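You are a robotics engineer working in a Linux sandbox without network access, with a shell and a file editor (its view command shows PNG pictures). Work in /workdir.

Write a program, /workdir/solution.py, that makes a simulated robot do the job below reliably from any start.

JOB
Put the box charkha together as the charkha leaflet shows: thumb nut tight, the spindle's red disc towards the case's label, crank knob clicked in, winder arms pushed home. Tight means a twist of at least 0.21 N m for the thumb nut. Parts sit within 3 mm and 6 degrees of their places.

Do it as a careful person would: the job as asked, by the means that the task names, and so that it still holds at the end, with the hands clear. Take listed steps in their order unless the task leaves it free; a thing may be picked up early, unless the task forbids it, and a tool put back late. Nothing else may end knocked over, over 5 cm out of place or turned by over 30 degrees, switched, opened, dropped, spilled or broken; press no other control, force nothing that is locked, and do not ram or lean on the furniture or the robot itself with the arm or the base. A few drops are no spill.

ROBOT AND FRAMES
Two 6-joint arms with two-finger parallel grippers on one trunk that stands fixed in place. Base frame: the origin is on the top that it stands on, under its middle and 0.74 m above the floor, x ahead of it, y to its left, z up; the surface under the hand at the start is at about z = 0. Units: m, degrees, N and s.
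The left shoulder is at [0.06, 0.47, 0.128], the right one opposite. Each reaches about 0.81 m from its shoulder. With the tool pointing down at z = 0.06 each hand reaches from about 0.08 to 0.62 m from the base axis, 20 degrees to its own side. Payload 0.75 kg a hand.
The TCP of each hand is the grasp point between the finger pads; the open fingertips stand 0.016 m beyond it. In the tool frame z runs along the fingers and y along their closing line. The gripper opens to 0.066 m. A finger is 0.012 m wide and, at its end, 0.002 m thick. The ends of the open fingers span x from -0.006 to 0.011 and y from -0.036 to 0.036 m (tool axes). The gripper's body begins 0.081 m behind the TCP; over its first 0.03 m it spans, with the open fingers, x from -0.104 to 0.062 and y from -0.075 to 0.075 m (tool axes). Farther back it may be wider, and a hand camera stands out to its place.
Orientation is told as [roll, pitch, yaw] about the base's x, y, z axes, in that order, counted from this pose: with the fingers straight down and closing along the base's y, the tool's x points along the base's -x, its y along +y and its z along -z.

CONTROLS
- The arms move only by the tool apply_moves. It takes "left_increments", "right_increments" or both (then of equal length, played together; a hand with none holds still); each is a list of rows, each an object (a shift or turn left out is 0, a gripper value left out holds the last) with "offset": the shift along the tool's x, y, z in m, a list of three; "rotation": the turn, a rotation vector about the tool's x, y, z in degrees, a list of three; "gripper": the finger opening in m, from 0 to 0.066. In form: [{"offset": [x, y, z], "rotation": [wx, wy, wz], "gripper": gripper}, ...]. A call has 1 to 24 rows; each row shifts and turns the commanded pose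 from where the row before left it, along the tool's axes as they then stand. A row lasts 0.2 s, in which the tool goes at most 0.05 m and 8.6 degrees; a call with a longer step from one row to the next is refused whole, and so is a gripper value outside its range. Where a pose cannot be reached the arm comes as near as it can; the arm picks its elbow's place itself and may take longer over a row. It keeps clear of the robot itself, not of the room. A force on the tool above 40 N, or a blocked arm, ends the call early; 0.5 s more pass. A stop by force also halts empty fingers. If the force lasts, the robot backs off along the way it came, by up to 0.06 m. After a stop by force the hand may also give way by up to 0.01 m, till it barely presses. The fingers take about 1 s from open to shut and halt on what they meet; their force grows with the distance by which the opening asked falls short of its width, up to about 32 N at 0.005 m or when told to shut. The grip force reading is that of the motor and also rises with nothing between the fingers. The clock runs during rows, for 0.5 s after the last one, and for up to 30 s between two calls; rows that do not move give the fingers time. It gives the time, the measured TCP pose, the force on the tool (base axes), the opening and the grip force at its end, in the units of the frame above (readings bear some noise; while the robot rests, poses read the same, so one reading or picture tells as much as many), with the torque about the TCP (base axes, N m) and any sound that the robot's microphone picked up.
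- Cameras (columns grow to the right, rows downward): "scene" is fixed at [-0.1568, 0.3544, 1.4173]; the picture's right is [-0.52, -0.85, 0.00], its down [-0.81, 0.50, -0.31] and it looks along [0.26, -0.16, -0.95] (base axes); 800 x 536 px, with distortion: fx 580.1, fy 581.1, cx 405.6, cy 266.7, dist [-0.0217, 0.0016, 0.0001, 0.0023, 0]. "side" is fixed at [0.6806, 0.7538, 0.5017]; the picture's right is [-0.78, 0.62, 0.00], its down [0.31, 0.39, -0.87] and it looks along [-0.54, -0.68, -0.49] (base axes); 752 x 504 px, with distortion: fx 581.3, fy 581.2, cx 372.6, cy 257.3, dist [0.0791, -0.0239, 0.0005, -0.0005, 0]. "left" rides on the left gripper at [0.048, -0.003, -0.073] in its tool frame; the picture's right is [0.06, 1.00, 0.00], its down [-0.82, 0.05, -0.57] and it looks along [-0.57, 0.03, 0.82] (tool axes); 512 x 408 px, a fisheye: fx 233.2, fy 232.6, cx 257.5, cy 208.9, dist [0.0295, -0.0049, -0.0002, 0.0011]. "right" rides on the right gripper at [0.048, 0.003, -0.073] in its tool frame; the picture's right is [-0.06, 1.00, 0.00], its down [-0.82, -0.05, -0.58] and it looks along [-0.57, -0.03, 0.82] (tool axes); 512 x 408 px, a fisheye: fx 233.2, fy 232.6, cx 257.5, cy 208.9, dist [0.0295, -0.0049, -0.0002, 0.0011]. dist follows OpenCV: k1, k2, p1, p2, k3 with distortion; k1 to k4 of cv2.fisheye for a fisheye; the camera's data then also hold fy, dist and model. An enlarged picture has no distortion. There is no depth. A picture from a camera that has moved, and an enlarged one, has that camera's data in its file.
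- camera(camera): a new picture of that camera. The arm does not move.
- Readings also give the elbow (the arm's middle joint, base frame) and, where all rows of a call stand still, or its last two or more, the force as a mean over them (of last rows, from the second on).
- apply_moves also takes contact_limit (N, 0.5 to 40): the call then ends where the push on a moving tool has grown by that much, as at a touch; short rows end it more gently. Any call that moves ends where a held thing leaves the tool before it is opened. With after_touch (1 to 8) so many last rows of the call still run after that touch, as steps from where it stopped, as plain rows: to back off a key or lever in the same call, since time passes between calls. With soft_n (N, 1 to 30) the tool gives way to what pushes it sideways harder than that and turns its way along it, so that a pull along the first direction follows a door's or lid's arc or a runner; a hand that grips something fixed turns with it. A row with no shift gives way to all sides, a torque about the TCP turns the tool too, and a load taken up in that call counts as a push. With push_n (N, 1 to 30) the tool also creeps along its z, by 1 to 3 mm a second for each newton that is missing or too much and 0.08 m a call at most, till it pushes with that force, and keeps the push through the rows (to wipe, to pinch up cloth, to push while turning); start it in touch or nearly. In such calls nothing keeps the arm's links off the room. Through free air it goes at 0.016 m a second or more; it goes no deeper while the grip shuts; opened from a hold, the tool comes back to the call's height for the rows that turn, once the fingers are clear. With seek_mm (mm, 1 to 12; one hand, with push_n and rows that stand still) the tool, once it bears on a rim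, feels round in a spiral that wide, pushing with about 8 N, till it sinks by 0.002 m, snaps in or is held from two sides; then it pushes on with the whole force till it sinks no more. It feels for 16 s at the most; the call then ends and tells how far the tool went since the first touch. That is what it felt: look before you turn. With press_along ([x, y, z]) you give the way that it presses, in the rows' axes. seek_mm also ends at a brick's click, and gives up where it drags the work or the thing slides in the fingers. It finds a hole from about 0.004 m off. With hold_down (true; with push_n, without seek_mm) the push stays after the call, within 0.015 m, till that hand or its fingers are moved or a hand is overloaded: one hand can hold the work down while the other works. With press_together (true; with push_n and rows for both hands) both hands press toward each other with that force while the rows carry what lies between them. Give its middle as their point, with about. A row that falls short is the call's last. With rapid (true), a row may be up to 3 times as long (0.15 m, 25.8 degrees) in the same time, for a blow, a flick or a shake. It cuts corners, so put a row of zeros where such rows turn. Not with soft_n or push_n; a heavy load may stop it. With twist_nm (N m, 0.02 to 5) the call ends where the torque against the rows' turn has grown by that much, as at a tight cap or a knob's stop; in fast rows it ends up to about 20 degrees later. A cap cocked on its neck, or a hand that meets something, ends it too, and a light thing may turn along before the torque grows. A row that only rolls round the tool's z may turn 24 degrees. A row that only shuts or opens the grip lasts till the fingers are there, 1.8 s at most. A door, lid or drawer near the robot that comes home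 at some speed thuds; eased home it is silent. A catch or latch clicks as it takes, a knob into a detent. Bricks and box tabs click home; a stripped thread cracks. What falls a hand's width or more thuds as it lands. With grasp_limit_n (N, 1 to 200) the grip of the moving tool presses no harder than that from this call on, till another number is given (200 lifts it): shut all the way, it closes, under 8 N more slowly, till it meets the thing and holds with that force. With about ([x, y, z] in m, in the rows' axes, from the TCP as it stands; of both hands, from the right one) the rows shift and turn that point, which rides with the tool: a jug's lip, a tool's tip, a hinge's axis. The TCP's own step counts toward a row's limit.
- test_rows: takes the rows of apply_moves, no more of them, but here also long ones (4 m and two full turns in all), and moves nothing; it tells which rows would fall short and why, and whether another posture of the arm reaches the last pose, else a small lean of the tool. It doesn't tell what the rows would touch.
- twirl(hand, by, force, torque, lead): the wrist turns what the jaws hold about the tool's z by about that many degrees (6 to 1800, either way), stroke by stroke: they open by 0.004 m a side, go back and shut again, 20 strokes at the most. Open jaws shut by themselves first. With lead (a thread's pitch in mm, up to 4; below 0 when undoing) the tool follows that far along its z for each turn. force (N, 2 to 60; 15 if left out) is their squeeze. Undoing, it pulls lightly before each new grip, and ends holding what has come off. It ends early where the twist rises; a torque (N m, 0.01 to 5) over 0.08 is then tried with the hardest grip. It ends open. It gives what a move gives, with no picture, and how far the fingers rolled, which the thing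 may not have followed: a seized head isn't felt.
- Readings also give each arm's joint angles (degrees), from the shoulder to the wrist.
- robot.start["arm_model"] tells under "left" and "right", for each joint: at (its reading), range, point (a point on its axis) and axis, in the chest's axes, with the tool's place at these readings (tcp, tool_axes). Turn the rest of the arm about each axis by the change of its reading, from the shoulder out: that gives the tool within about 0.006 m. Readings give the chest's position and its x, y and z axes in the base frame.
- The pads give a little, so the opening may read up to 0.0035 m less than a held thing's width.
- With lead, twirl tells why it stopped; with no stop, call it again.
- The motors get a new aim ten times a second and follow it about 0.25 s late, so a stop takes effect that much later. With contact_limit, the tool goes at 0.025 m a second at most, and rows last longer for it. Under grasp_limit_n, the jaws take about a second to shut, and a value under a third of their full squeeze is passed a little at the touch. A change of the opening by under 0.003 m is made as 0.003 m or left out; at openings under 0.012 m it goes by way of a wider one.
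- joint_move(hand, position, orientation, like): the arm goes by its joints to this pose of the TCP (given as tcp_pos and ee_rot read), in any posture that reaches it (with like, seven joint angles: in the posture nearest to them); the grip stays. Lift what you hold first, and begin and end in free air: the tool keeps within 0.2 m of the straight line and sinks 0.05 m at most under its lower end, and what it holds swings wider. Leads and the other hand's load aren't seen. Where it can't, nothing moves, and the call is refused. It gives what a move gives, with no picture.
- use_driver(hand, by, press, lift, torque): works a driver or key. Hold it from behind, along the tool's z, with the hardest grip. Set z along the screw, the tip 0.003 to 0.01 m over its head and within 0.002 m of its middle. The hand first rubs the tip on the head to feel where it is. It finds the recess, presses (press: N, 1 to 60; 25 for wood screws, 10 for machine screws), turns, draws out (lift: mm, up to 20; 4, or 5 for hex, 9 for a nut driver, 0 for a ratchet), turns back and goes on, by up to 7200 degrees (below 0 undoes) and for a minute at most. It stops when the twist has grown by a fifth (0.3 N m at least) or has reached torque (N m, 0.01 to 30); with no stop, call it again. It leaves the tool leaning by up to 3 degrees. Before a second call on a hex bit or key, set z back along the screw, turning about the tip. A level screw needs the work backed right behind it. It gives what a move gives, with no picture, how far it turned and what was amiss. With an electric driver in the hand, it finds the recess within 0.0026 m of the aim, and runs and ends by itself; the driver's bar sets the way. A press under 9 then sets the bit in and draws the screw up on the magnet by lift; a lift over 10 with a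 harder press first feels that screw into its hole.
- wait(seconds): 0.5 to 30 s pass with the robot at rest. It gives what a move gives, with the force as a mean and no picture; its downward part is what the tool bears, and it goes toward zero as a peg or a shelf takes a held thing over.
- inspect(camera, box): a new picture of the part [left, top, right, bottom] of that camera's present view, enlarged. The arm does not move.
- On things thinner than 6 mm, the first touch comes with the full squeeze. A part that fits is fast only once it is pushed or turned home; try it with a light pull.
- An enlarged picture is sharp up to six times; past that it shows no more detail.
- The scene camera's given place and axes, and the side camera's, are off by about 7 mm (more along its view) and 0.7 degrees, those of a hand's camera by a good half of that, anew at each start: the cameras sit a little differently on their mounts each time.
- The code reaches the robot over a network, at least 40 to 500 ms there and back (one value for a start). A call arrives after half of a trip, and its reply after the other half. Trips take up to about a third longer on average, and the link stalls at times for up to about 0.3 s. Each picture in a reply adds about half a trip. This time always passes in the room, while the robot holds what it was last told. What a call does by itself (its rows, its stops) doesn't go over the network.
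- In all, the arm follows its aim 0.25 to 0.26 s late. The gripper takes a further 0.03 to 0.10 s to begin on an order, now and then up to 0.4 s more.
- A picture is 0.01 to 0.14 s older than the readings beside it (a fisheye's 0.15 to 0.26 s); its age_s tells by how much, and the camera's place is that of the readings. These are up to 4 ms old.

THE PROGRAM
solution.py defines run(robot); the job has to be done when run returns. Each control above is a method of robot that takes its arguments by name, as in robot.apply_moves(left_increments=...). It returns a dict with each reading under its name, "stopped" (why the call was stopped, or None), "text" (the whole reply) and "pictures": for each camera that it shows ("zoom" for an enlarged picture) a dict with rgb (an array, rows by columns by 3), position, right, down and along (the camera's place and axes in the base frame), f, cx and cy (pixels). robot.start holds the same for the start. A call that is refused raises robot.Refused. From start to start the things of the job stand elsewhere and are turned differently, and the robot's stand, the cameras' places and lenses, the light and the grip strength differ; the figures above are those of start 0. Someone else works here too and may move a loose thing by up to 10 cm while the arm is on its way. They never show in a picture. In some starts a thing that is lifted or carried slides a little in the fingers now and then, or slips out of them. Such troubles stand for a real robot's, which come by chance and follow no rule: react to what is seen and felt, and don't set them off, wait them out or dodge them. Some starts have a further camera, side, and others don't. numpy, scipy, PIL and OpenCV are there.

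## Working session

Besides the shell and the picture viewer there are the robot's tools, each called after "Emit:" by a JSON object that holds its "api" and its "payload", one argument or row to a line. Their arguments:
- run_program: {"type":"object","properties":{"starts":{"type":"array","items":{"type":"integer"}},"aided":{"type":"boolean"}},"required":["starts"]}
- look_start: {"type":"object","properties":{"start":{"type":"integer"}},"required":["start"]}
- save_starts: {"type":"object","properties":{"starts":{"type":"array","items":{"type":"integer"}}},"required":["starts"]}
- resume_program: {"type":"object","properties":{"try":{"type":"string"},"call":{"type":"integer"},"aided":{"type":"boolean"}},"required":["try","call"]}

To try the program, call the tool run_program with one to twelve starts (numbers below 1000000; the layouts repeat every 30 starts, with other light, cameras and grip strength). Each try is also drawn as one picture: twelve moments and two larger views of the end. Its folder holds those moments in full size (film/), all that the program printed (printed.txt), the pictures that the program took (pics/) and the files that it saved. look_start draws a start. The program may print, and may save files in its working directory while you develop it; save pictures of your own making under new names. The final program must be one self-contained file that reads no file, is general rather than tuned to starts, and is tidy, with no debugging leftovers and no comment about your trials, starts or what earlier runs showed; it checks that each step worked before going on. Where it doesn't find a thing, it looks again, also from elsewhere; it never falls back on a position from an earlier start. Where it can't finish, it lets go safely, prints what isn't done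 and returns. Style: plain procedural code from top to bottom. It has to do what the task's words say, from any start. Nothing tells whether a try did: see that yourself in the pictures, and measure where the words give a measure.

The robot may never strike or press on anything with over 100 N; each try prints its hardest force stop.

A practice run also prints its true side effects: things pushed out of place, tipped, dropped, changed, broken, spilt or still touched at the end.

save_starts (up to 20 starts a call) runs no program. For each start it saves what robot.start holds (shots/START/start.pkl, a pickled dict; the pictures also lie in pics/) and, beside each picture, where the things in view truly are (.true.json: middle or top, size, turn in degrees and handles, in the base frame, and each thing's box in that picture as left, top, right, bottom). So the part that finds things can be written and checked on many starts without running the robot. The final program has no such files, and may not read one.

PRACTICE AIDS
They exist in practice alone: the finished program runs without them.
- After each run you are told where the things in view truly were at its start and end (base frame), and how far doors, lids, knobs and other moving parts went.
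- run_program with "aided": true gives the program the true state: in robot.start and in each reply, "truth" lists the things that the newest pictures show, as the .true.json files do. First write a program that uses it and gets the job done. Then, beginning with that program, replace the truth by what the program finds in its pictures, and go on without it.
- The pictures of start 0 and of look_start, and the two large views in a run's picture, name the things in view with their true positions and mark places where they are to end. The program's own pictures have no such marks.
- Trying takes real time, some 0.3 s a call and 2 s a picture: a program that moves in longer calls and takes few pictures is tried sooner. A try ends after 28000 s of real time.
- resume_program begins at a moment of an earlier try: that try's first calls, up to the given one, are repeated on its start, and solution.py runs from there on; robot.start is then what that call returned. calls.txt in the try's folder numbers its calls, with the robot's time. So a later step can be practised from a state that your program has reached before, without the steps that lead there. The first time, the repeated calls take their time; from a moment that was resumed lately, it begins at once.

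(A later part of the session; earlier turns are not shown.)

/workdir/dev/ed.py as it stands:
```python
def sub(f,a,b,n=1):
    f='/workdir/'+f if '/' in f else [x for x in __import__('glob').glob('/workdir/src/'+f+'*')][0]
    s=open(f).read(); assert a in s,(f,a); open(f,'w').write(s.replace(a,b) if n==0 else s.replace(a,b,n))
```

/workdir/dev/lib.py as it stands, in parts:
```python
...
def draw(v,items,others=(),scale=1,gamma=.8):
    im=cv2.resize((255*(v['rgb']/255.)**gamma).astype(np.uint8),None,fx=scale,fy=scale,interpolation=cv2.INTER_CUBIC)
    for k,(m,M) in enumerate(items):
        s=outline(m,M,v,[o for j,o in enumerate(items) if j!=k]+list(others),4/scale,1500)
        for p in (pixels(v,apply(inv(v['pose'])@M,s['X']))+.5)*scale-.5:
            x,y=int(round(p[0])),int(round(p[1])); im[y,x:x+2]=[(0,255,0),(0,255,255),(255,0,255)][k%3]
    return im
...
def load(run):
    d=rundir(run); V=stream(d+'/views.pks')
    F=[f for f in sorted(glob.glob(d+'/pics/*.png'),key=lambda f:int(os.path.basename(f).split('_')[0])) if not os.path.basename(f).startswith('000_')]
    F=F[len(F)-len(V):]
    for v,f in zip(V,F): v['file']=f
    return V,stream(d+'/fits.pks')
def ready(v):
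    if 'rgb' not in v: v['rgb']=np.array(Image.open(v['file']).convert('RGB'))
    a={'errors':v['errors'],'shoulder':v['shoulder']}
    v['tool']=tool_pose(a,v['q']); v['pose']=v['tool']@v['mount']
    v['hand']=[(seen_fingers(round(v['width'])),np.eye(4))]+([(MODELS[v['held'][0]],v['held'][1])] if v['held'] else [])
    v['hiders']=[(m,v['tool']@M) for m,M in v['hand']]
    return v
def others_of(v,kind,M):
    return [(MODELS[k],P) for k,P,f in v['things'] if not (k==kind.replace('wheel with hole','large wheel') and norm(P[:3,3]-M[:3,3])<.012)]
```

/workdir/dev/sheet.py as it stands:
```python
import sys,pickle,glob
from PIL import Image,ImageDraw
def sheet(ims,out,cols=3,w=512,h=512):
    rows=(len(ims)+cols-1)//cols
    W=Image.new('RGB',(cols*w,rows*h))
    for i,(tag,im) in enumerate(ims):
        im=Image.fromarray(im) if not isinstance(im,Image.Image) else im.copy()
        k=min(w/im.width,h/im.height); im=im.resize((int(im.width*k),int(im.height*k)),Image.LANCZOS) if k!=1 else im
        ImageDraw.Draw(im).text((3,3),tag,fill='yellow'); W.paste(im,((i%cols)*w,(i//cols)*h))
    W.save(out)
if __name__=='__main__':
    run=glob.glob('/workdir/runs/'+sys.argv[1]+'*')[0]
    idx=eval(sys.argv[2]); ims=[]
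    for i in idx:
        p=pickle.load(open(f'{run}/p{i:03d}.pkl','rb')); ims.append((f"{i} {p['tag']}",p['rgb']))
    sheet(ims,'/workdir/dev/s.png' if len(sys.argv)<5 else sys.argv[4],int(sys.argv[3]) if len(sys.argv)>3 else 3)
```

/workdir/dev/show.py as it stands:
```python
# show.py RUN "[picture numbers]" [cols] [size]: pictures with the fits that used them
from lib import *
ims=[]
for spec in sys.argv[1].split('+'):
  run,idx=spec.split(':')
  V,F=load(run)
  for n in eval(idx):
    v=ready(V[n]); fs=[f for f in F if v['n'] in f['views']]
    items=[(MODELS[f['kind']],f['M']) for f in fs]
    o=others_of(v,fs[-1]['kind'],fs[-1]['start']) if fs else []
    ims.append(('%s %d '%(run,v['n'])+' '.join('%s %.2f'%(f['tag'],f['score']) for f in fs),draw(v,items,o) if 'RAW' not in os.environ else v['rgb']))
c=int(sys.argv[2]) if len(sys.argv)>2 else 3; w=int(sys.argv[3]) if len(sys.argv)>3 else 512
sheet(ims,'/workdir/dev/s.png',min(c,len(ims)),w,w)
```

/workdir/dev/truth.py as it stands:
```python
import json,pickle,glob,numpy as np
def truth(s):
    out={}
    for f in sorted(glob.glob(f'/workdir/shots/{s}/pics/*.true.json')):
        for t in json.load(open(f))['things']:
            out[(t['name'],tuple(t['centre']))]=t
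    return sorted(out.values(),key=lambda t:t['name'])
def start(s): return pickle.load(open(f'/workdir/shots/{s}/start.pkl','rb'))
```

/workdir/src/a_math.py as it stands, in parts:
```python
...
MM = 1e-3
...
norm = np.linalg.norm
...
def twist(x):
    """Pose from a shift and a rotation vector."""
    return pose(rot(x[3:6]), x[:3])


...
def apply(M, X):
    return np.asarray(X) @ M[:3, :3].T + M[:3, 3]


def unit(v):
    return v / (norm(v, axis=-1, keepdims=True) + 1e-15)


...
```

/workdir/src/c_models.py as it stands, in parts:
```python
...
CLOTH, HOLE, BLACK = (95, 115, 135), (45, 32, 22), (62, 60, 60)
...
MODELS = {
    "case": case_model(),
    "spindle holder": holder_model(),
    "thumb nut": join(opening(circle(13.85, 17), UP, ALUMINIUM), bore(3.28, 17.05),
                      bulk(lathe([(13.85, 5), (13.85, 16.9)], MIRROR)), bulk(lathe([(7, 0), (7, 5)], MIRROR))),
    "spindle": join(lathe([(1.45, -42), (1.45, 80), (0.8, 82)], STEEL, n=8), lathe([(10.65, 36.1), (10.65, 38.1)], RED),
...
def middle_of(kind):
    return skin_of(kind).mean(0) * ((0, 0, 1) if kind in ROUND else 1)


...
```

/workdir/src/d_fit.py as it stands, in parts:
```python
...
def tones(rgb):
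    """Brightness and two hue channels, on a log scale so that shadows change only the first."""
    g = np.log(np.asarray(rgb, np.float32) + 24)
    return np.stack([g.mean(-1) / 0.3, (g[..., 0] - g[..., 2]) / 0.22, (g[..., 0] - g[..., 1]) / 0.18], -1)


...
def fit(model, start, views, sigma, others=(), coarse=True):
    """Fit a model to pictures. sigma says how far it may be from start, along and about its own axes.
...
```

View /workdir/start0/pics/000_scene.png

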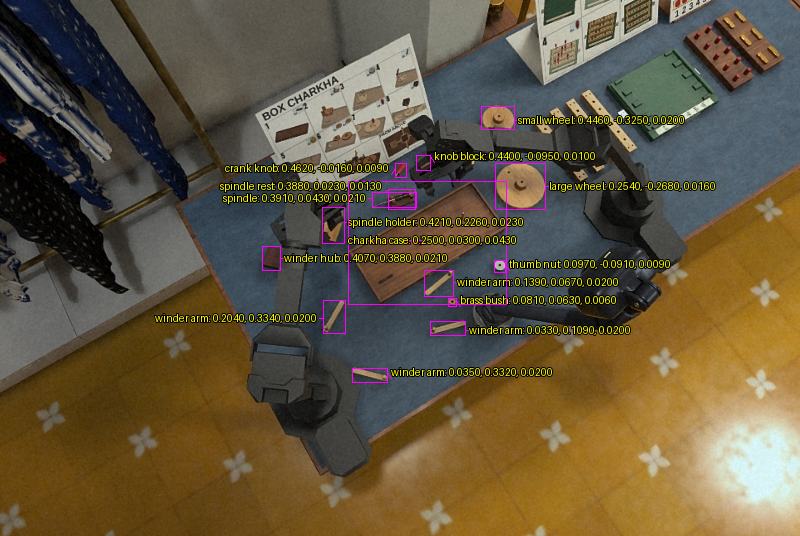

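```bash
cd /workdir && ls runs/003_start0 runs/003_start0/pics | head -40; ls dev/*.png; cat runs/020_start21/log.txt | tail -50; cat runs/020_start21/printed.txt | tail
```

```text
runs/003_start0:
calls.txt
case.png
case_side.png
film
film.png
leaf.png
leaf1.png
leaf2.png
leaf3.png
leaf4.png
leafr.png
leafr2.png
leafr3.png
parts_side.png
pics
printed.txt
solution.py

runs/003_start0/pics:
000_left.json
000_left.png
000_right.json
000_right.png
000_scene.json
000_scene.png
000_side.json
000_side.png
001_zoom.json
001_zoom.png
002_zoom.json
002_zoom.png
003_zoom.json
003_zoom.png
004_zoom.json
004_zoom.png
005_zoom.json
005_zoom.png
006_zoom.json
006_zoom.png
dev/m0.png
dev/m1.png
dev/m2.png
dev/s.png
[p4 25s c10] mount right [ 0.16  2.42  0.79  0.    1.99 -1.37] [np.float64(0.79), np.float64(0.73), np.float64(0.78)]
[p16 93s c34] mount left [-2.88 -0.3   5.78 -2.45 -2.16  6.32] [np.float64(0.74), np.float64(0.41), np.float64(0.73)]
[p28 177s c59] case [0.3  0.08] -90.63 [-1.33  0.06 -0.39  1.79 -0.93 -0.54 -1.75  1.73 -1.89] [-1.87 -0.49  0.38  4.15  2.21 -0.48  1.75 -1.73 -1.96]
[p28 185s c59] found thumb nut 0.98 [ 0.43 -0.11  0.  ] 0.00
[p28 185s c59] found knob block 0.92 [ 0.49 -0.05 -0.  ] 0.01
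[p28 185s c59] found winder hub 0.87 [ 0.41  0.45 -0.  ] 0.00
[p28 185s c59] found large wheel 0.82 [ 0.24 -0.22  0.  ] 0.01
[p28 185s c59] found spindle rest 0.79 [ 0.46  0.13 -0.  ] 0.00
[p28 185s c59] found winder arm 0.78 [0.17 0.29 0.  ] 0.00
[p28 185s c59] found spindle holder 0.77 [0.44 0.28 0.  ] 0.00
[p28 185s c59] found small wheel 0.76 [ 0.49 -0.27  0.  ] 0.01
[p28 185s c59] found brass bush 0.76 [ 0.49  0.01 -0.  ] 0.00
[p28 185s c59] found winder arm 0.74 [0.21 0.41 0.  ] 0.00
[p28 185s c59] found crank knob 0.73 [ 0.42 -0.05  0.01] 86.35
[p28 185s c59] found winder arm 0.72 [0.58 0.4  0.  ] 0.00
[p28 185s c59] found brass bush 0.67 [ 0.49  0.06 -0.  ] 0.00
[p28 185s c59] found winder arm 0.64 [0.35 0.36 0.  ] 0.00
[p28 185s c59] found spindle 0.76 [0.45 0.13 0.02] 90.00
[p28 186s c59] MARK surveyed cpu 14
[p28 197s c59] plan brass bush 0.85 left goal width 18 depth 0.39 least 3.00 tilt 15.00
[p29 228s c63]   look brass bush 0.90 [ 1.73 -0.45 -0.03] [-0.09 -0.11 -0.63]
[p29 230s c64]     settle [ 0.84  1.03 -0.66] 0.38 [ 0.19  0.27 -0.43 -0.25  0.41  0.05]
[p29 233s c65]     settle [-1.82  2.14 -3.89] 0.67 [ 0.06 -0.14  0.9  -0.17 -0.11  0.11]
[p29 235s c66]     settle [ 0.19 -0.5   1.  ] 0.25 [-0.01 -0.16  0.16 -0.03 -0.25  0.  ]
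[p29 238s c67]   at grasp [-0.63 -0.1   0.09] [ 0.07 -0.15  0.08]
[p30 246s c71]   grip brass bush 0.74 [ 0.22 -0.05  0.26] [ 0.12 -0.98 -0.11] w 16.70
[p30 246s c71] MARK fetched brass bush cpu 21
[p32 258s c75]   grip brass bush 0.34 [ 0.27 -0.   -0.53] [-0.1   0.24  0.17] w 16.70
[p33 260s c76]   case 0.65 [-0.24  0.25  0.32] [-0.43 -0.3   0.02]
[p33 260s c76]   change [ 0.27 -0.49  0.32] [-0.05 -0.52 -0.01]
[p33 265s c78]     settle [-1.01  0.27 -0.48] 0.55 [-0.12  0.03  0.01  0.09  0.21  0.31]
[p33 268s c79]     settle [ 0.09  0.76 -1.09] 0.08 [ 0.1  -0.    0.21 -0.11 -0.16  0.17]
[p35 273s c82]   grip brass bush 0.31 [ 0.16  0.   -0.21] [-0.03  0.04  0.04] w 16.70
[p36 275s c83]   case 0.62 [ 0.05 -0.01 -0.21] [ 0.03  0.01 -0.03]
[p36 275s c83]   change [ 0.04  0.03 -0.21] [-0.    0.03  0.03]
[p36 279s c84]   slip on 6.46 [-0.57  0.36 63.14] [ 0.3 -0.5  0.7]
[p36 287s c85]   home -0.04 [ 0.14 -0.1  -0.03] [-1.2  3.3  9.9]
[p37 294s c89]   case 0.70 [-0.4   0.19 -0.41] [ 0.31 -0.07  0.01]
[p38 296s c90]   part brass bush 0.27 [ 0.08 -0.3   0.8 ] [ 0.02 -0.13  0.02]
[p38 296s c90] SEATED brass bush 0.27 [0. 0. 0.] [ 0. -0.  0.]
[p38 296s c90] MARK fitted brass bush cpu 21
[p38 300s c90] plan brass bush 0.55 left goal width 18 depth 0.39 least 3.00 tilt 7.50
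[p39 313s c93]   look brass bush 0.72 [ 0.7  -0.96  0.52] [-0.16 -0.1  -0.87]
[p39 316s c94]     settle [ 0.28  0.93 -1.94] 0.11 [ 0.12 -0.11  0.59 -0.12 -0.51  0.14]
[p39 318s c95]   at grasp [2.83 0.32 1.84] [0.29 0.43 0.04]
[p40 327s c99]   grip brass bush 0.62 [0.19 0.35 0.16] [-0.08 -1.28  0.02] w 17.00
[p40 327s c99] MARK fetched brass bush cpu 25
[p42 338s c103]   grip brass bush 0.16 [-3.09 -0.6  -0.96] [ 0.   -0.68  0.03] w 17.00
[p42 338s c103] TROUBLE the brass bush is not seen clearly in the fingers
```

View /workdir/runs/003_start0/leafr3.png

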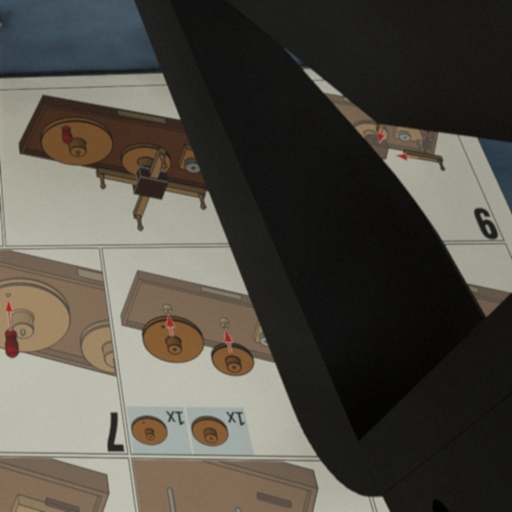

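View /workdir/runs/003_start0/leafr.png

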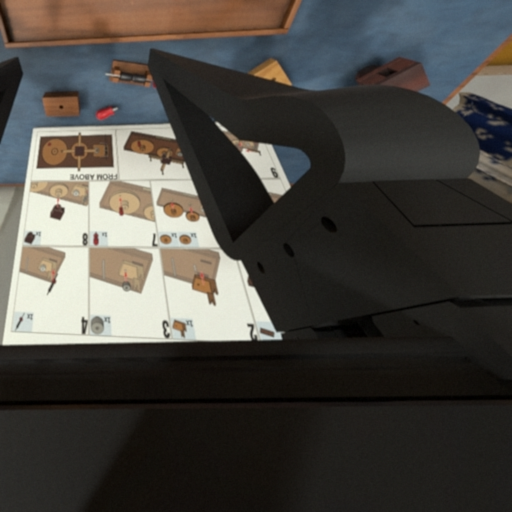

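```bash
cd /workdir/dev && python3 - <<'E'
from lib import *
for run in ('019_start14','019_start21','019_start28','020_start14','020_start19','020_start21','020_start28'):
    V,F=load(run)
    print(run,[(f['tag'],f['kind'][:5],f['views'],round(f['score'],2)) for f in F if f['kind'] in('brass bush','thumb nut')])
E
RAW=1 python3 show.py "020_start21:[29,31,34,37,39,41]+020_start28:[29,31,34,37,39,41]" 4 384
```

```text
019_start14 [('look', 'thumb', [36], np.float64(0.66)), ('grip', 'thumb', [37], np.float64(0.26)), ('grip', 'thumb', [38], np.float64(0.39)), ('look', 'thumb', [39], np.float64(0.7)), ('look', 'thumb', [40], np.float64(0.76)), ('grip', 'thumb', [41], np.float64(0.55)), ('grip', 'thumb', [42, 43], np.float64(0.51)), ('grip', 'thumb', [45, 46], np.float64(0.51)), ('part', 'thumb', [47, 48], np.float64(0.58))]
019_start21 [('look', 'thumb', [37], np.float64(0.72)), ('grip', 'thumb', [38], np.float64(0.47)), ('grip', 'thumb', [39], np.float64(0.5)), ('look', 'thumb', [40], np.float64(0.56)), ('look', 'thumb', [41], np.float64(0.63)), ('grip', 'thumb', [42], np.float64(0.54)), ('grip', 'thumb', [43, 44], np.float64(0.56)), ('grip', 'thumb', [46, 47], np.float64(0.54)), ('part', 'thumb', [48, 49], np.float64(0.67))]
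019_start28 [('look', 'thumb', [36], np.float64(0.6)), ('grip', 'thumb', [37], np.float64(0.38)), ('grip', 'thumb', [38], np.float64(0.48)), ('look', 'thumb', [39], np.float64(0.48)), ('look', 'thumb', [40], np.float64(0.63)), ('grip', 'thumb', [41], np.float64(0.51)), ('grip', 'thumb', [42, 43], np.float64(0.54)), ('grip', 'thumb', [45, 46], np.float64(0.54))]
020_start14 [('look', 'thumb', [36], np.float64(0.72)), ('grip', 'thumb', [37], np.float64(0.61)), ('grip', 'thumb', [38], np.float64(0.63)), ('look', 'thumb', [39], np.float64(0.65)), ('look', 'thumb', [40], np.float64(0.71)), ('grip', 'thumb', [41], np.float64(0.49)), ('grip', 'thumb', [42, 43], np.float64(0.49)), ('grip', 'thumb', [45, 46], np.float64(0.51))]
020_start19 [('look', 'thumb', [36], np.float64(0.65)), ('grip', 'thumb', [37], np.float64(0.45)), ('grip', 'thumb', [38], np.float64(0.52)), ('look', 'thumb', [39], np.float64(0.56)), ('look', 'thumb', [40], np.float64(0.55)), ('grip', 'thumb', [41], np.float64(0.49)), ('grip', 'thumb', [42, 43], np.float64(0.5)), ('grip', 'thumb', [45, 46], np.float64(0.49)), ('part', 'thumb', [47, 48], np.float64(0.58))]
020_start21 [('look', 'brass', [28], np.float64(0.9)), ('grip', 'brass', [29], np.float64(0.74)), ('grip', 'brass', [30, 31], np.float64(0.34)), ('grip', 'brass', [33, 34], np.float64(0.31)), ('part', 'brass', [36, 37], np.float64(0.27)), ('look', 'brass', [38], np.float64(0.72)), ('grip', 'brass', [39], np.float64(0.62)), ('grip', 'brass', [40, 41], np.float64(0.16))]
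020_start28 [('look', 'brass', [28], np.float64(0.94)), ('grip', 'brass', [29], np.float64(0.72)), ('grip', 'brass', [30, 31], np.float64(0.51)), ('grip', 'brass', [33, 34], np.float64(0.54)), ('part', 'brass', [35, 36], np.float64(0.46)), ('look', 'brass', [37], np.float64(0.84)), ('grip', 'brass', [38], np.float64(0.63)), ('grip', 'brass', [39, 40], np.float64(0.28))]Traceback (most recent call last):
  File "/workdir/dev/show.py", line 8, in <module>
    v=ready(V[n]); fs=[f for f in F if v['n'] in f['views']]
            ~^^^
IndexError: list index out of range
```

View /workdir/dev/s.png

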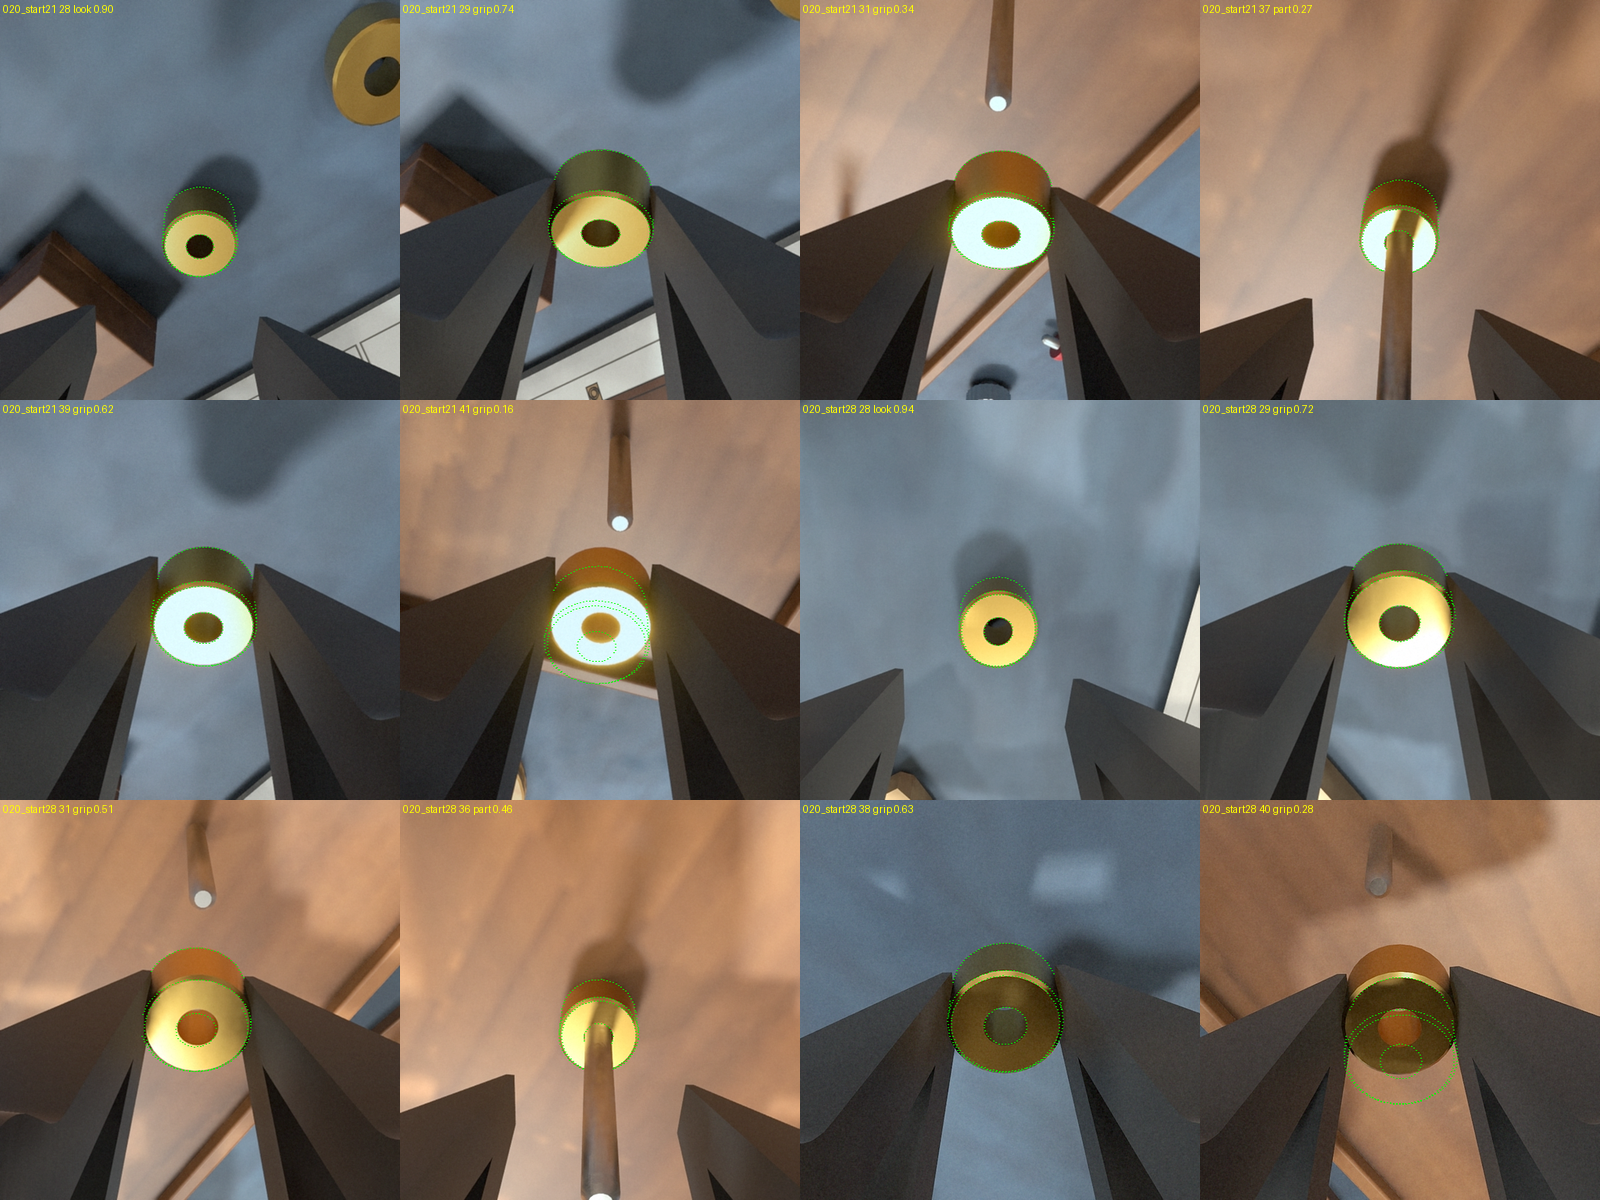

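```bash
cd /workdir/dev && cp -r ../src /workdir/dev/src_c4 && python3 - <<'E'
from ed import sub
sub('c_','''STEEL, BRASS, ALUMINIUM, MIRROR = (170, 158, 145), (205, 165, 60), (190, 188, 182), (150, 160, 170)''',
'''# A fourth value marks a metal: it mirrors what is round it, so its edges may show any step in tone.
STEEL, BRASS = (170, 158, 145, 1), (205, 165, 60, 1)
ALUMINIUM, MIRROR = (190, 188, 182, 1), (150, 160, 170, 1)''')
sub('b_','"colour": np.array(colour, float)}','"colour": np.r_[colour, 0.0][:4]}')
sub('d_','colour = np.tile(np.array(CLOTH, float), (len(rays), 1))','colour = np.tile(np.r_[CLOTH, 0.0], (len(rays), 1))')
sub('d_','''colour.reshape(2, -1, 3)
    step = tones(colour[0]) - tones(colour[1])''','''colour.reshape(2, -1, 4)
    step = tones(colour[0, :, :3]) - tones(colour[1, :, :3])
    matt = colour[..., 3:].max(0) == 0''')
sub('d_','"step": unit(step[ok]), "edge": edge[ok], "part": part[ok],\n            "weight"','"step": unit(step * matt)[ok], "weight"')
sub('d_','    edge, part, X, D = edge[ok], part[ok], X[ok], D[ok]\n','    X, D = X[ok], D[ok]\n')
sub('d_','''def likeness(change, step):
    """How well measured changes in tone agree with the expected steps, from 0 to 1."""
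    along = np.maximum((change * step).sum(-1), 0) ** 2
    return along / (along + 0.25) * along / ((change * change).sum(-1) + 1e-6)
''','''def strength(change, step):
    """How much of a measured change in tone goes with the expected step; with none expected, most of it."""
    return (change * step).sum(-1) + 0.75 * norm(change, axis=-1) * ~step.any(-1)


def likeness(change, step):
    """How well measured changes in tone agree with the expected steps, from 0 to 1."""
    along = np.maximum(strength(change, step), 0) ** 2
    return along / (along + 0.25) * along / ((change * change).sum(-1) + 1e-6)
''')
sub('d_','along = (change * samples["step"][:, None]).sum(2)','along = strength(change, samples["step"][:, None])')
E
grep -n '"edge"\|"part"' ../src/*.py | head; cat > t_refit.py <<'E'
# t_refit.py RUNS KINDS [noise mm]: redo the recorded fits, also from shifted starts
from lib import *
rng=np.random.default_rng(0)
noise=float(sys.argv[3]) if len(sys.argv)>3 else 1.5
ims=[]
for run in sys.argv[1].split(','):
    V,F=load(run); V={v['n']:v for v in V}
    for f in F:
        if not any(k in f['kind'] for k in sys.argv[2].split(',')): continue
        vs=[ready(V[n]) for n in f['views']]
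        o=others_of(vs[-1],f['kind'],f['start'])
        m=MODELS[f['kind']]
        M,sc,_=fit(m,f['start'],vs,f['spread'],o)
        mid=middle_of(f['kind'])
        d=[]
        for k in range(3):
            x=f['spread']@rng.standard_normal(6)*noise/1.5
            M2,s2,_=fit(m,f['start']@twist(x),vs,f['spread'],o); d.append(norm(apply(M2,mid)-apply(M,mid))/MM)
        x=np.zeros(6); x[:2]=.012
        far=fit(m,f['start']@twist(x),vs,f['spread'],o)[1]
        print(run,f['tag'],f['kind'][:7],f['views'],'old %.2f new %.2f far %.2f'%(f['score'],sc,far),'d_old',(apply(M,mid)-apply(f['M'],mid))/MM,'d_start %.1f'%(norm(apply(M,mid)-apply(f['start'],mid))/MM),'rep',np.array(d))
        ims.append(('%s %d %.2f'%(run,vs[-1]['n'],sc),draw(vs[-1],[(m,M)],o)))
sheet(ims[:20],'/workdir/dev/s.png',5,320,320)
E
python3 t_refit.py 020_start21,020_start28 brass; python3 t_refit.py 019_start14,019_start28 nut
```

```text
../src/m_fitting.py:71:    record("part", kind, start, M, score, views, spread)  #DBG
020_start21 look brass b [28] old 0.90 new 0.95 far 0.14 d_old [ 0.13 -0.06 -0.3 ] d_start 1.9 rep [0.09 0.15 0.12]
020_start21 grip brass b [29] old 0.74 new 0.98 far 0.21 d_old [ 0.01  0.04 -0.03] d_start 0.3 rep [0.01 0.05 0.  ]
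020_start21 grip brass b [30, 31] old 0.34 new 0.89 far 0.29 d_old [ 0.17 -0.27 -0.48] d_start 0.1 rep [0.1  0.02 0.01]
020_start21 grip brass b [33, 34] old 0.31 new 0.89 far 0.20 d_old [ 0.1  -0.16 -0.28] d_start 0.1 rep [0.17 0.2  0.03]
020_start21 part brass b [36, 37] old 0.27 new 0.89 far 0.10 d_old [ 0.07 -0.09 -0.22] d_start 0.7 rep [0.07 0.56 0.58]
020_start21 look brass b [38] old 0.72 new 0.96 far 0.16 d_old [ 0.26 -0.38 -1.34] d_start 1.8 rep [0.19 0.75 0.85]
020_start21 grip brass b [39] old 0.62 new 0.95 far 0.23 d_old [ 0.21 -0.29 -0.73] d_start 1.0 rep [0.02 0.08 0.04]
020_start21 grip brass b [40, 41] old 0.16 new 0.85 far 0.24 d_old [-0.1   2.87 -1.77] d_start 0.5 rep [0.03 0.22 0.07]
020_start28 look brass b [28] old 0.94 new 0.90 far 0.15 d_old [-0.02  0.02  0.03] d_start 0.8 rep [0.3  0.07 0.03]
020_start28 grip brass b [29] old 0.72 new 0.91 far 0.06 d_old [ 0.   -0.16 -0.47] d_start 0.7 rep [0.58 0.27 0.27]
020_start28 grip brass b [30, 31] old 0.51 new 0.89 far 0.13 d_old [0.08 0.23 0.15] d_start 0.5 rep [0.02 0.05 0.07]
020_start28 grip brass b [33, 34] old 0.54 new 0.94 far 0.09 d_old [ 0.2   0.19 -0.09] d_start 0.2 rep [0.07 0.05 0.06]
020_start28 part brass b [35, 36] old 0.46 new 0.95 far 0.12 d_old [-0.06  0.11  0.19] d_start 0.7 rep [1.65 0.06 0.21]
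020_start28 look brass b [37] old 0.84 new 0.94 far 0.35 d_old [-0.06 -0.06  0.3 ] d_start 1.2 rep [0.4  0.34 0.29]
020_start28 grip brass b [38] old 0.63 new 0.95 far 0.21 d_old [-0.17 -0.17  0.59] d_start 0.7 rep [0.07 0.06 0.09]
020_start28 grip brass b [39, 40] old 0.28 new 0.91 far 0.21 d_old [-2.85 -4.46 -1.07] d_start 0.8 rep [0.07 0.03 0.09]
019_start14 look thumb n [36] old 0.66 new 0.69 far 0.12 d_old [-0.05 -0.09  0.43] d_start 1.9 rep [0.08 0.36 0.7 ]
019_start14 grip thumb n [37] old 0.26 new 0.51 far 0.09 d_old [-0.44 -0.05  0.84] d_start 1.2 rep [0.12 0.25 0.11]
019_start14 grip thumb n [38] old 0.39 new 0.61 far 0.06 d_old [-0.02  0.01  0.17] d_start 1.2 rep [1.6  0.67 0.39]
019_start14 look thumb n [39] old 0.70 new 0.73 far 0.07 d_old [-0.09  0.02  0.08] d_start 1.7 rep [0.5  1.06 0.45]
019_start14 look thumb n [40] old 0.76 new 0.77 far 0.09 d_old [-0.01  0.09  0.13] d_start 0.4 rep [0.91 0.44 0.85]
019_start14 grip thumb n [41] old 0.55 new 0.57 far 0.05 d_old [-0.37  0.16  0.51] d_start 0.5 rep [0.78 1.29 0.7 ]
019_start14 grip thumb n [42, 43] old 0.51 new 0.66 far 0.11 d_old [-0.09  0.02 -0.01] d_start 0.3 rep [0.31 0.28 0.83]
019_start14 grip thumb n [45, 46] old 0.51 new 0.67 far 0.14 d_old [ 0.07 -0.04 -0.03] d_start 0.0 rep [0.22 0.31 0.42]
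019_start14 part thumb n [47, 48] old 0.58 new 0.76 far 0.08 d_old [-0.14 -0.05  0.3 ] d_start 0.7 rep [1.41 0.2  0.27]
019_start28 look thumb n [36] old 0.60 new 0.61 far 0.14 d_old [-0.01 -0.    0.  ] d_start 0.7 rep [0.35 0.19 2.  ]
019_start28 grip thumb n [37] old 0.38 new 0.59 far 0.08 d_old [-0.13 -0.05  0.23] d_start 0.3 rep [0.19 1.22 0.1 ]
019_start28 grip thumb n [38] old 0.48 new 0.58 far 0.12 d_old [ 0.01  0.04 -0.02] d_start 0.3 rep [0.17 0.18 0.08]
019_start28 look thumb n [39] old 0.48 new 0.64 far 0.13 d_old [ 0.05  0.04 -0.14] d_start 0.2 rep [0.69 0.13 0.18]
019_start28 look thumb n [40] old 0.63 new 0.74 far 0.13 d_old [-0.08  0.13  0.48] d_start 1.1 rep [2.27 1.08 0.19]
019_start28 grip thumb n [41] old 0.51 new 0.64 far 0.10 d_old [-0.02  0.02  0.1 ] d_start 1.0 rep [0.27 1.97 1.01]
019_start28 grip thumb n [42, 43] old 0.54 new 0.71 far 0.14 d_old [ 0.06  0.01 -0.08] d_start 0.4 rep [0.36 0.2  0.44]
019_start28 grip thumb n [45, 46] old 0.54 new 0.73 far 0.09 d_old [ 0.01  0.02 -0.03] d_start 0.0 rep [0.27 0.39 0.14]
```

View /workdir/dev/s.png

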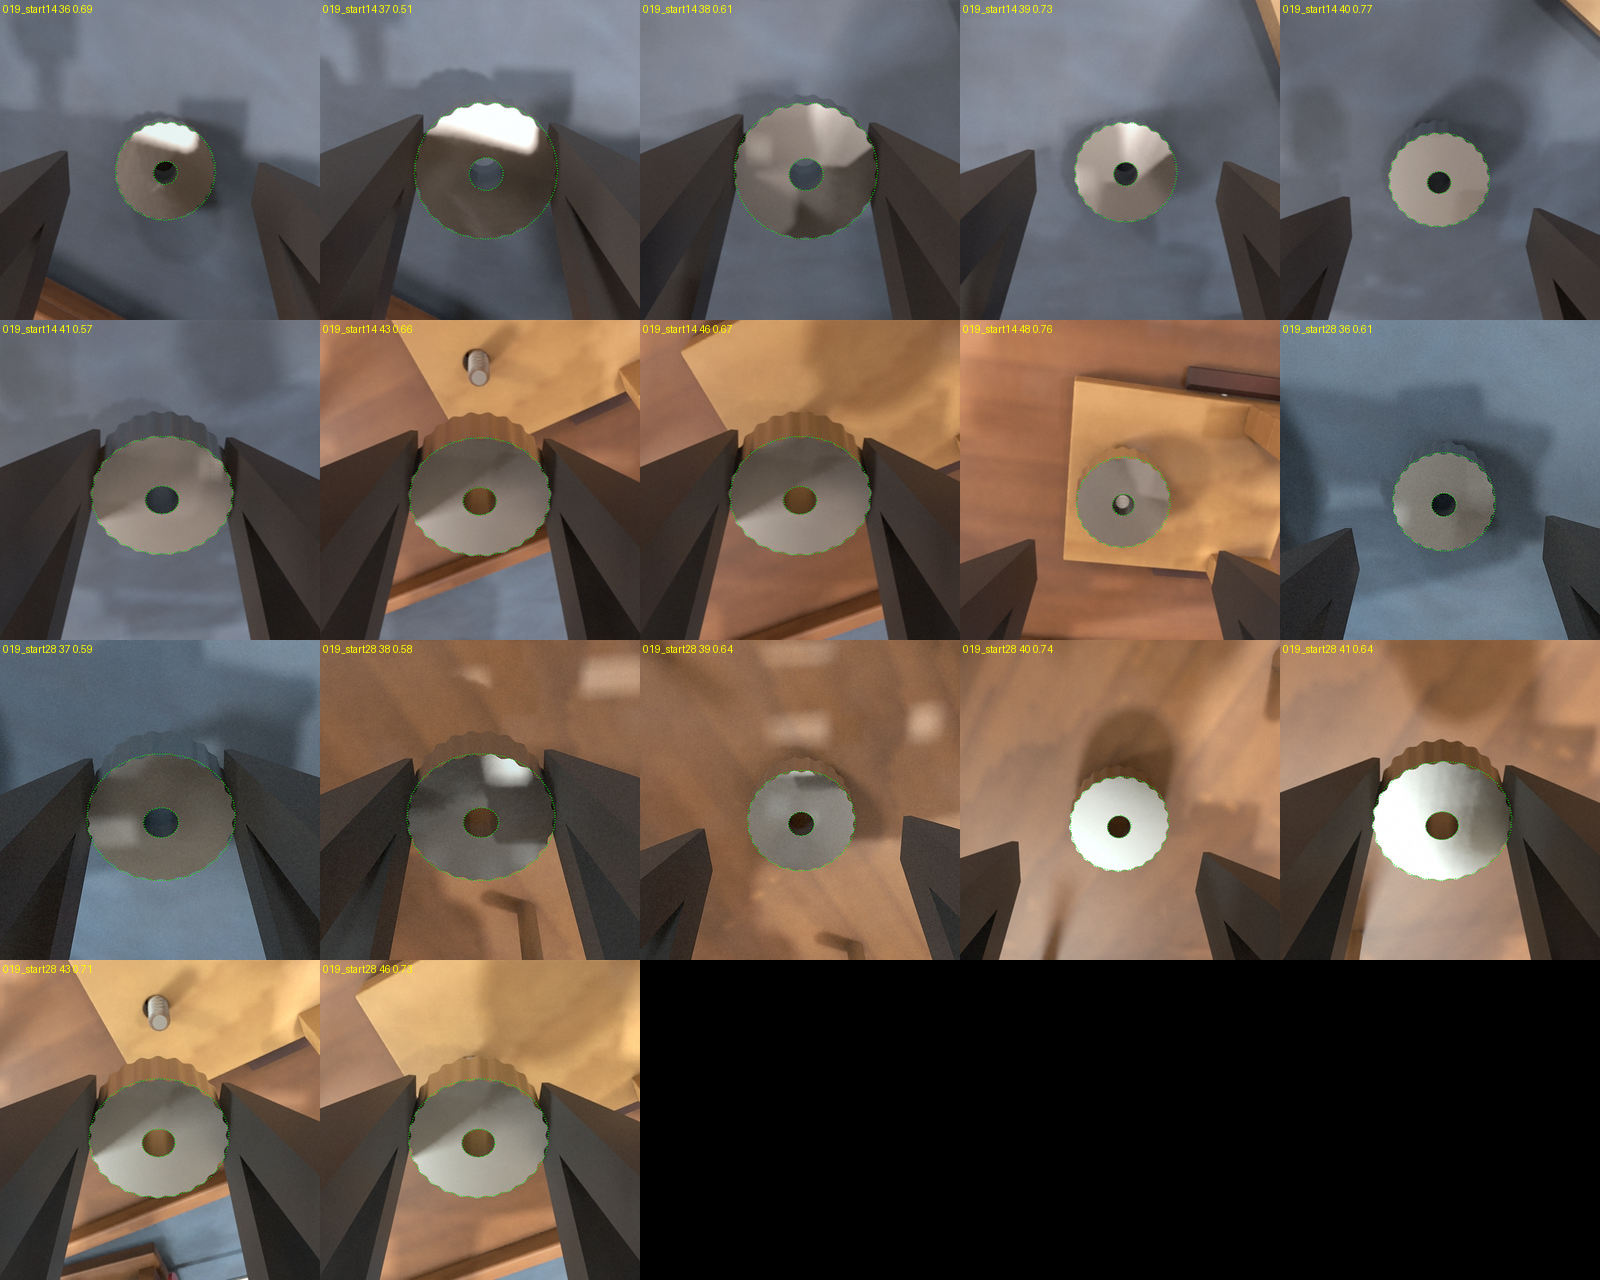

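```bash
cd /workdir/dev && cat t_surv.py t_find.py; grep -n "twists\|run down" ../runs/020_start1[49]/log.txt
```

```text
from lib import *
def survey_state(run):
    V,F=load(run); d=rundir(run); ck=sorted(glob.glob(d+'/ck_*.pkl'),key=lambda f:int(f.split('_')[-1][:-4]))[0]
    A,T=pickle.load(open(ck,'rb')); arms.clear(); arms.update(A); things[:]=T
    for a in arms.values(): a['rays']=pixel_rays(a['lens'])
    n=int(ck.split('_')[-1][:-4]); W=[]
    for v in V:
        if v['call']<=n and v.get('model')=='fisheye' and v['width']>60: W.append(aimed(ready(v)))
    return W
if __name__=='__main__':
  ims=[]
  for s in (21,14):
    W=survey_state(f'019_start{s}'); print([t['kind'] for t in things if 'spindle' in t['kind'] or 'block' in t['kind']])
    things[:]=[t for t in things if t['kind'] not in('spindle','spindle rest')]
    for f in find_parts(W,['spindle on rest','spindle rest','spindle']): print(f[0],f[1],f[2][:3,3],heading(f[2][:,0])/DEG)
    M=[x for x in true_things(s,the('case')['pose']) if x[0]=='spindle rest'][0][1]
    print(confirm('spindle on rest',M,W)[0],confirm('spindle rest',M,W)[0],confirm('spindle on rest',M@pose(rot_z(np.pi)),W)[0])
    for v in best_views(W,'spindle on rest',M):
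        u=(pixels(v,apply(inv(v['pose']),M[:3,3]))*4).astype(int); ims.append((str(s),draw(v,[(MODELS['spindle on rest'],M)],scale=4)[max(0,u[1]-200):u[1]+200,max(0,u[0]-200):u[0]+200]))
  sheet(ims,'s.png',3,400,400)
from lib import *
KINDS=["spindle holder","thumb nut","spindle on rest","brass bush","small wheel","large wheel","crank knob","winder hub","winder arm","knob block"]
if len(sys.argv)<2:
  for k in KINDS+['spindle']: print(k,[(np.round(-M[2,:3],2).tolist(),round(apply(M,middle_of(k))[2]*1e3)) for M in stances(k)])
ims=[]
for s in (eval(sys.argv[1]) if len(sys.argv)>1 else S13):
    t0=time.time()
    V=fake(f'013_start{s}'); W=[v for v in V if v.get('model')=='fisheye' and v['width']>60]
    for h in arms: learn_cloth(arms[h],[v for v in W if v['arm']==h])
    G=guess_case(W); e=untwist(inv(true_case(s))@G); g='case %d %d %d'%(e[0]*1e3,e[1]*1e3,wrap(e[5],np.pi)/DEG)
    W,C=calibrated(s)
    for h in arms: learn_cloth(arms[h],[v for v in W if v['arm']==h])
    add_thing("mast", np.eye(4)); add_thing("case",C)
    for arm in arms.values(): add_thing("arm base", shift(*arm["shoulder"][:2], 0))
    F=find_parts(W,KINDS); T=true_things(s,C); out=[]; used=set()
    for sc,k,M in F:
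        c=apply(M,middle_of(k)); k2={'spindle on rest':'spindle rest'}.get(k,k)
        m=[(norm(P[:2,3]-c[:2]),i) for i,(n,P,t) in enumerate(T) if n==k2]
        if m and min(m)[0]<.015:
            i=min(m)[1]; used.add(i); P=T[i][1]; d=norm(P[:2,3]-M[:2,3])*1e3 if k!='crank knob' else min(m)[0]*1e3
            dy=wrap(heading(M[:,2 if k=='crank knob' else 0])-heading(P[:,0]),np.pi/2 if 'hub' in k else 2*np.pi)/DEG
            out.append('%s %.2f %.0f%s'%(k.split()[-1][:5],sc,d,'' if k in ROUND and k!='crank knob' else '/%.0f'%dy)); add_thing(k,M)
        else: out.append('??%s %.2f %s'%(k,sc,np.round(c[:2],2)))
    print(s,g,'%.0fs'%(time.time()-t0),' | '.join(out),'MISSING',[n for i,(n,P,t) in enumerate(T) if i not in used and n not in('spindle',)])
    P=map_strangers(W); im=np.zeros((380,250,3),np.uint8); vt=table_votes(W); im[...,2]=(255*vt[1]/(vt[1:].sum(0)+.1)).T*.6
    for p in P[np.argsort(P[:,2])]: i,j=np.round((p-GRID[0,0])[:2]/CELL).astype(int); im[j:j+2,i:i+2]=(80+p[2]*600,80,0)
    for t in things:
        for p in apply(t['pose'],skin_of(t['kind']))[::5]: i,j=np.round((p-GRID[0,0])[:2]/CELL).astype(int); im[j,i]=(0,255,0)
    ims.append((f'{s} {len(P)}',im[::-1]))
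sheet(ims,'s.png',5,375,570)
../runs/020_start14/log.txt:67:[p47 571s c147]   run down 4 [0.05 0.04 0.04 0.06] -2.81 [-1.98  0.93 -8.02]
../runs/020_start14/log.txt:68:[p47 635s c171]   twists [ 0.    0.07 -0.01  0.01  0.01 -0.01 -0.01  0.03  0.02  0.02  0.02  0.04  0.03  0.    0.04 -0.02  0.    0.02  0.    0.06 -0.05  0.  ] -2.50
../runs/020_start19/log.txt:69:[p47 650s c161]   run down 7 [0.05 0.07 0.04 0.07 0.08 0.06 0.04] -3.34 [-3.27  1.26 -8.17]
../runs/020_start19/log.txt:70:[p47 700s c182]   twists [ 0.    0.17  0.21  0.24  0.32  0.33  0.35  0.18  0.34  0.32  0.07  0.1   0.2   0.28  0.34  0.08  0.07  0.22 -0.06  0.08 -0.01  0.22] -3.71
```

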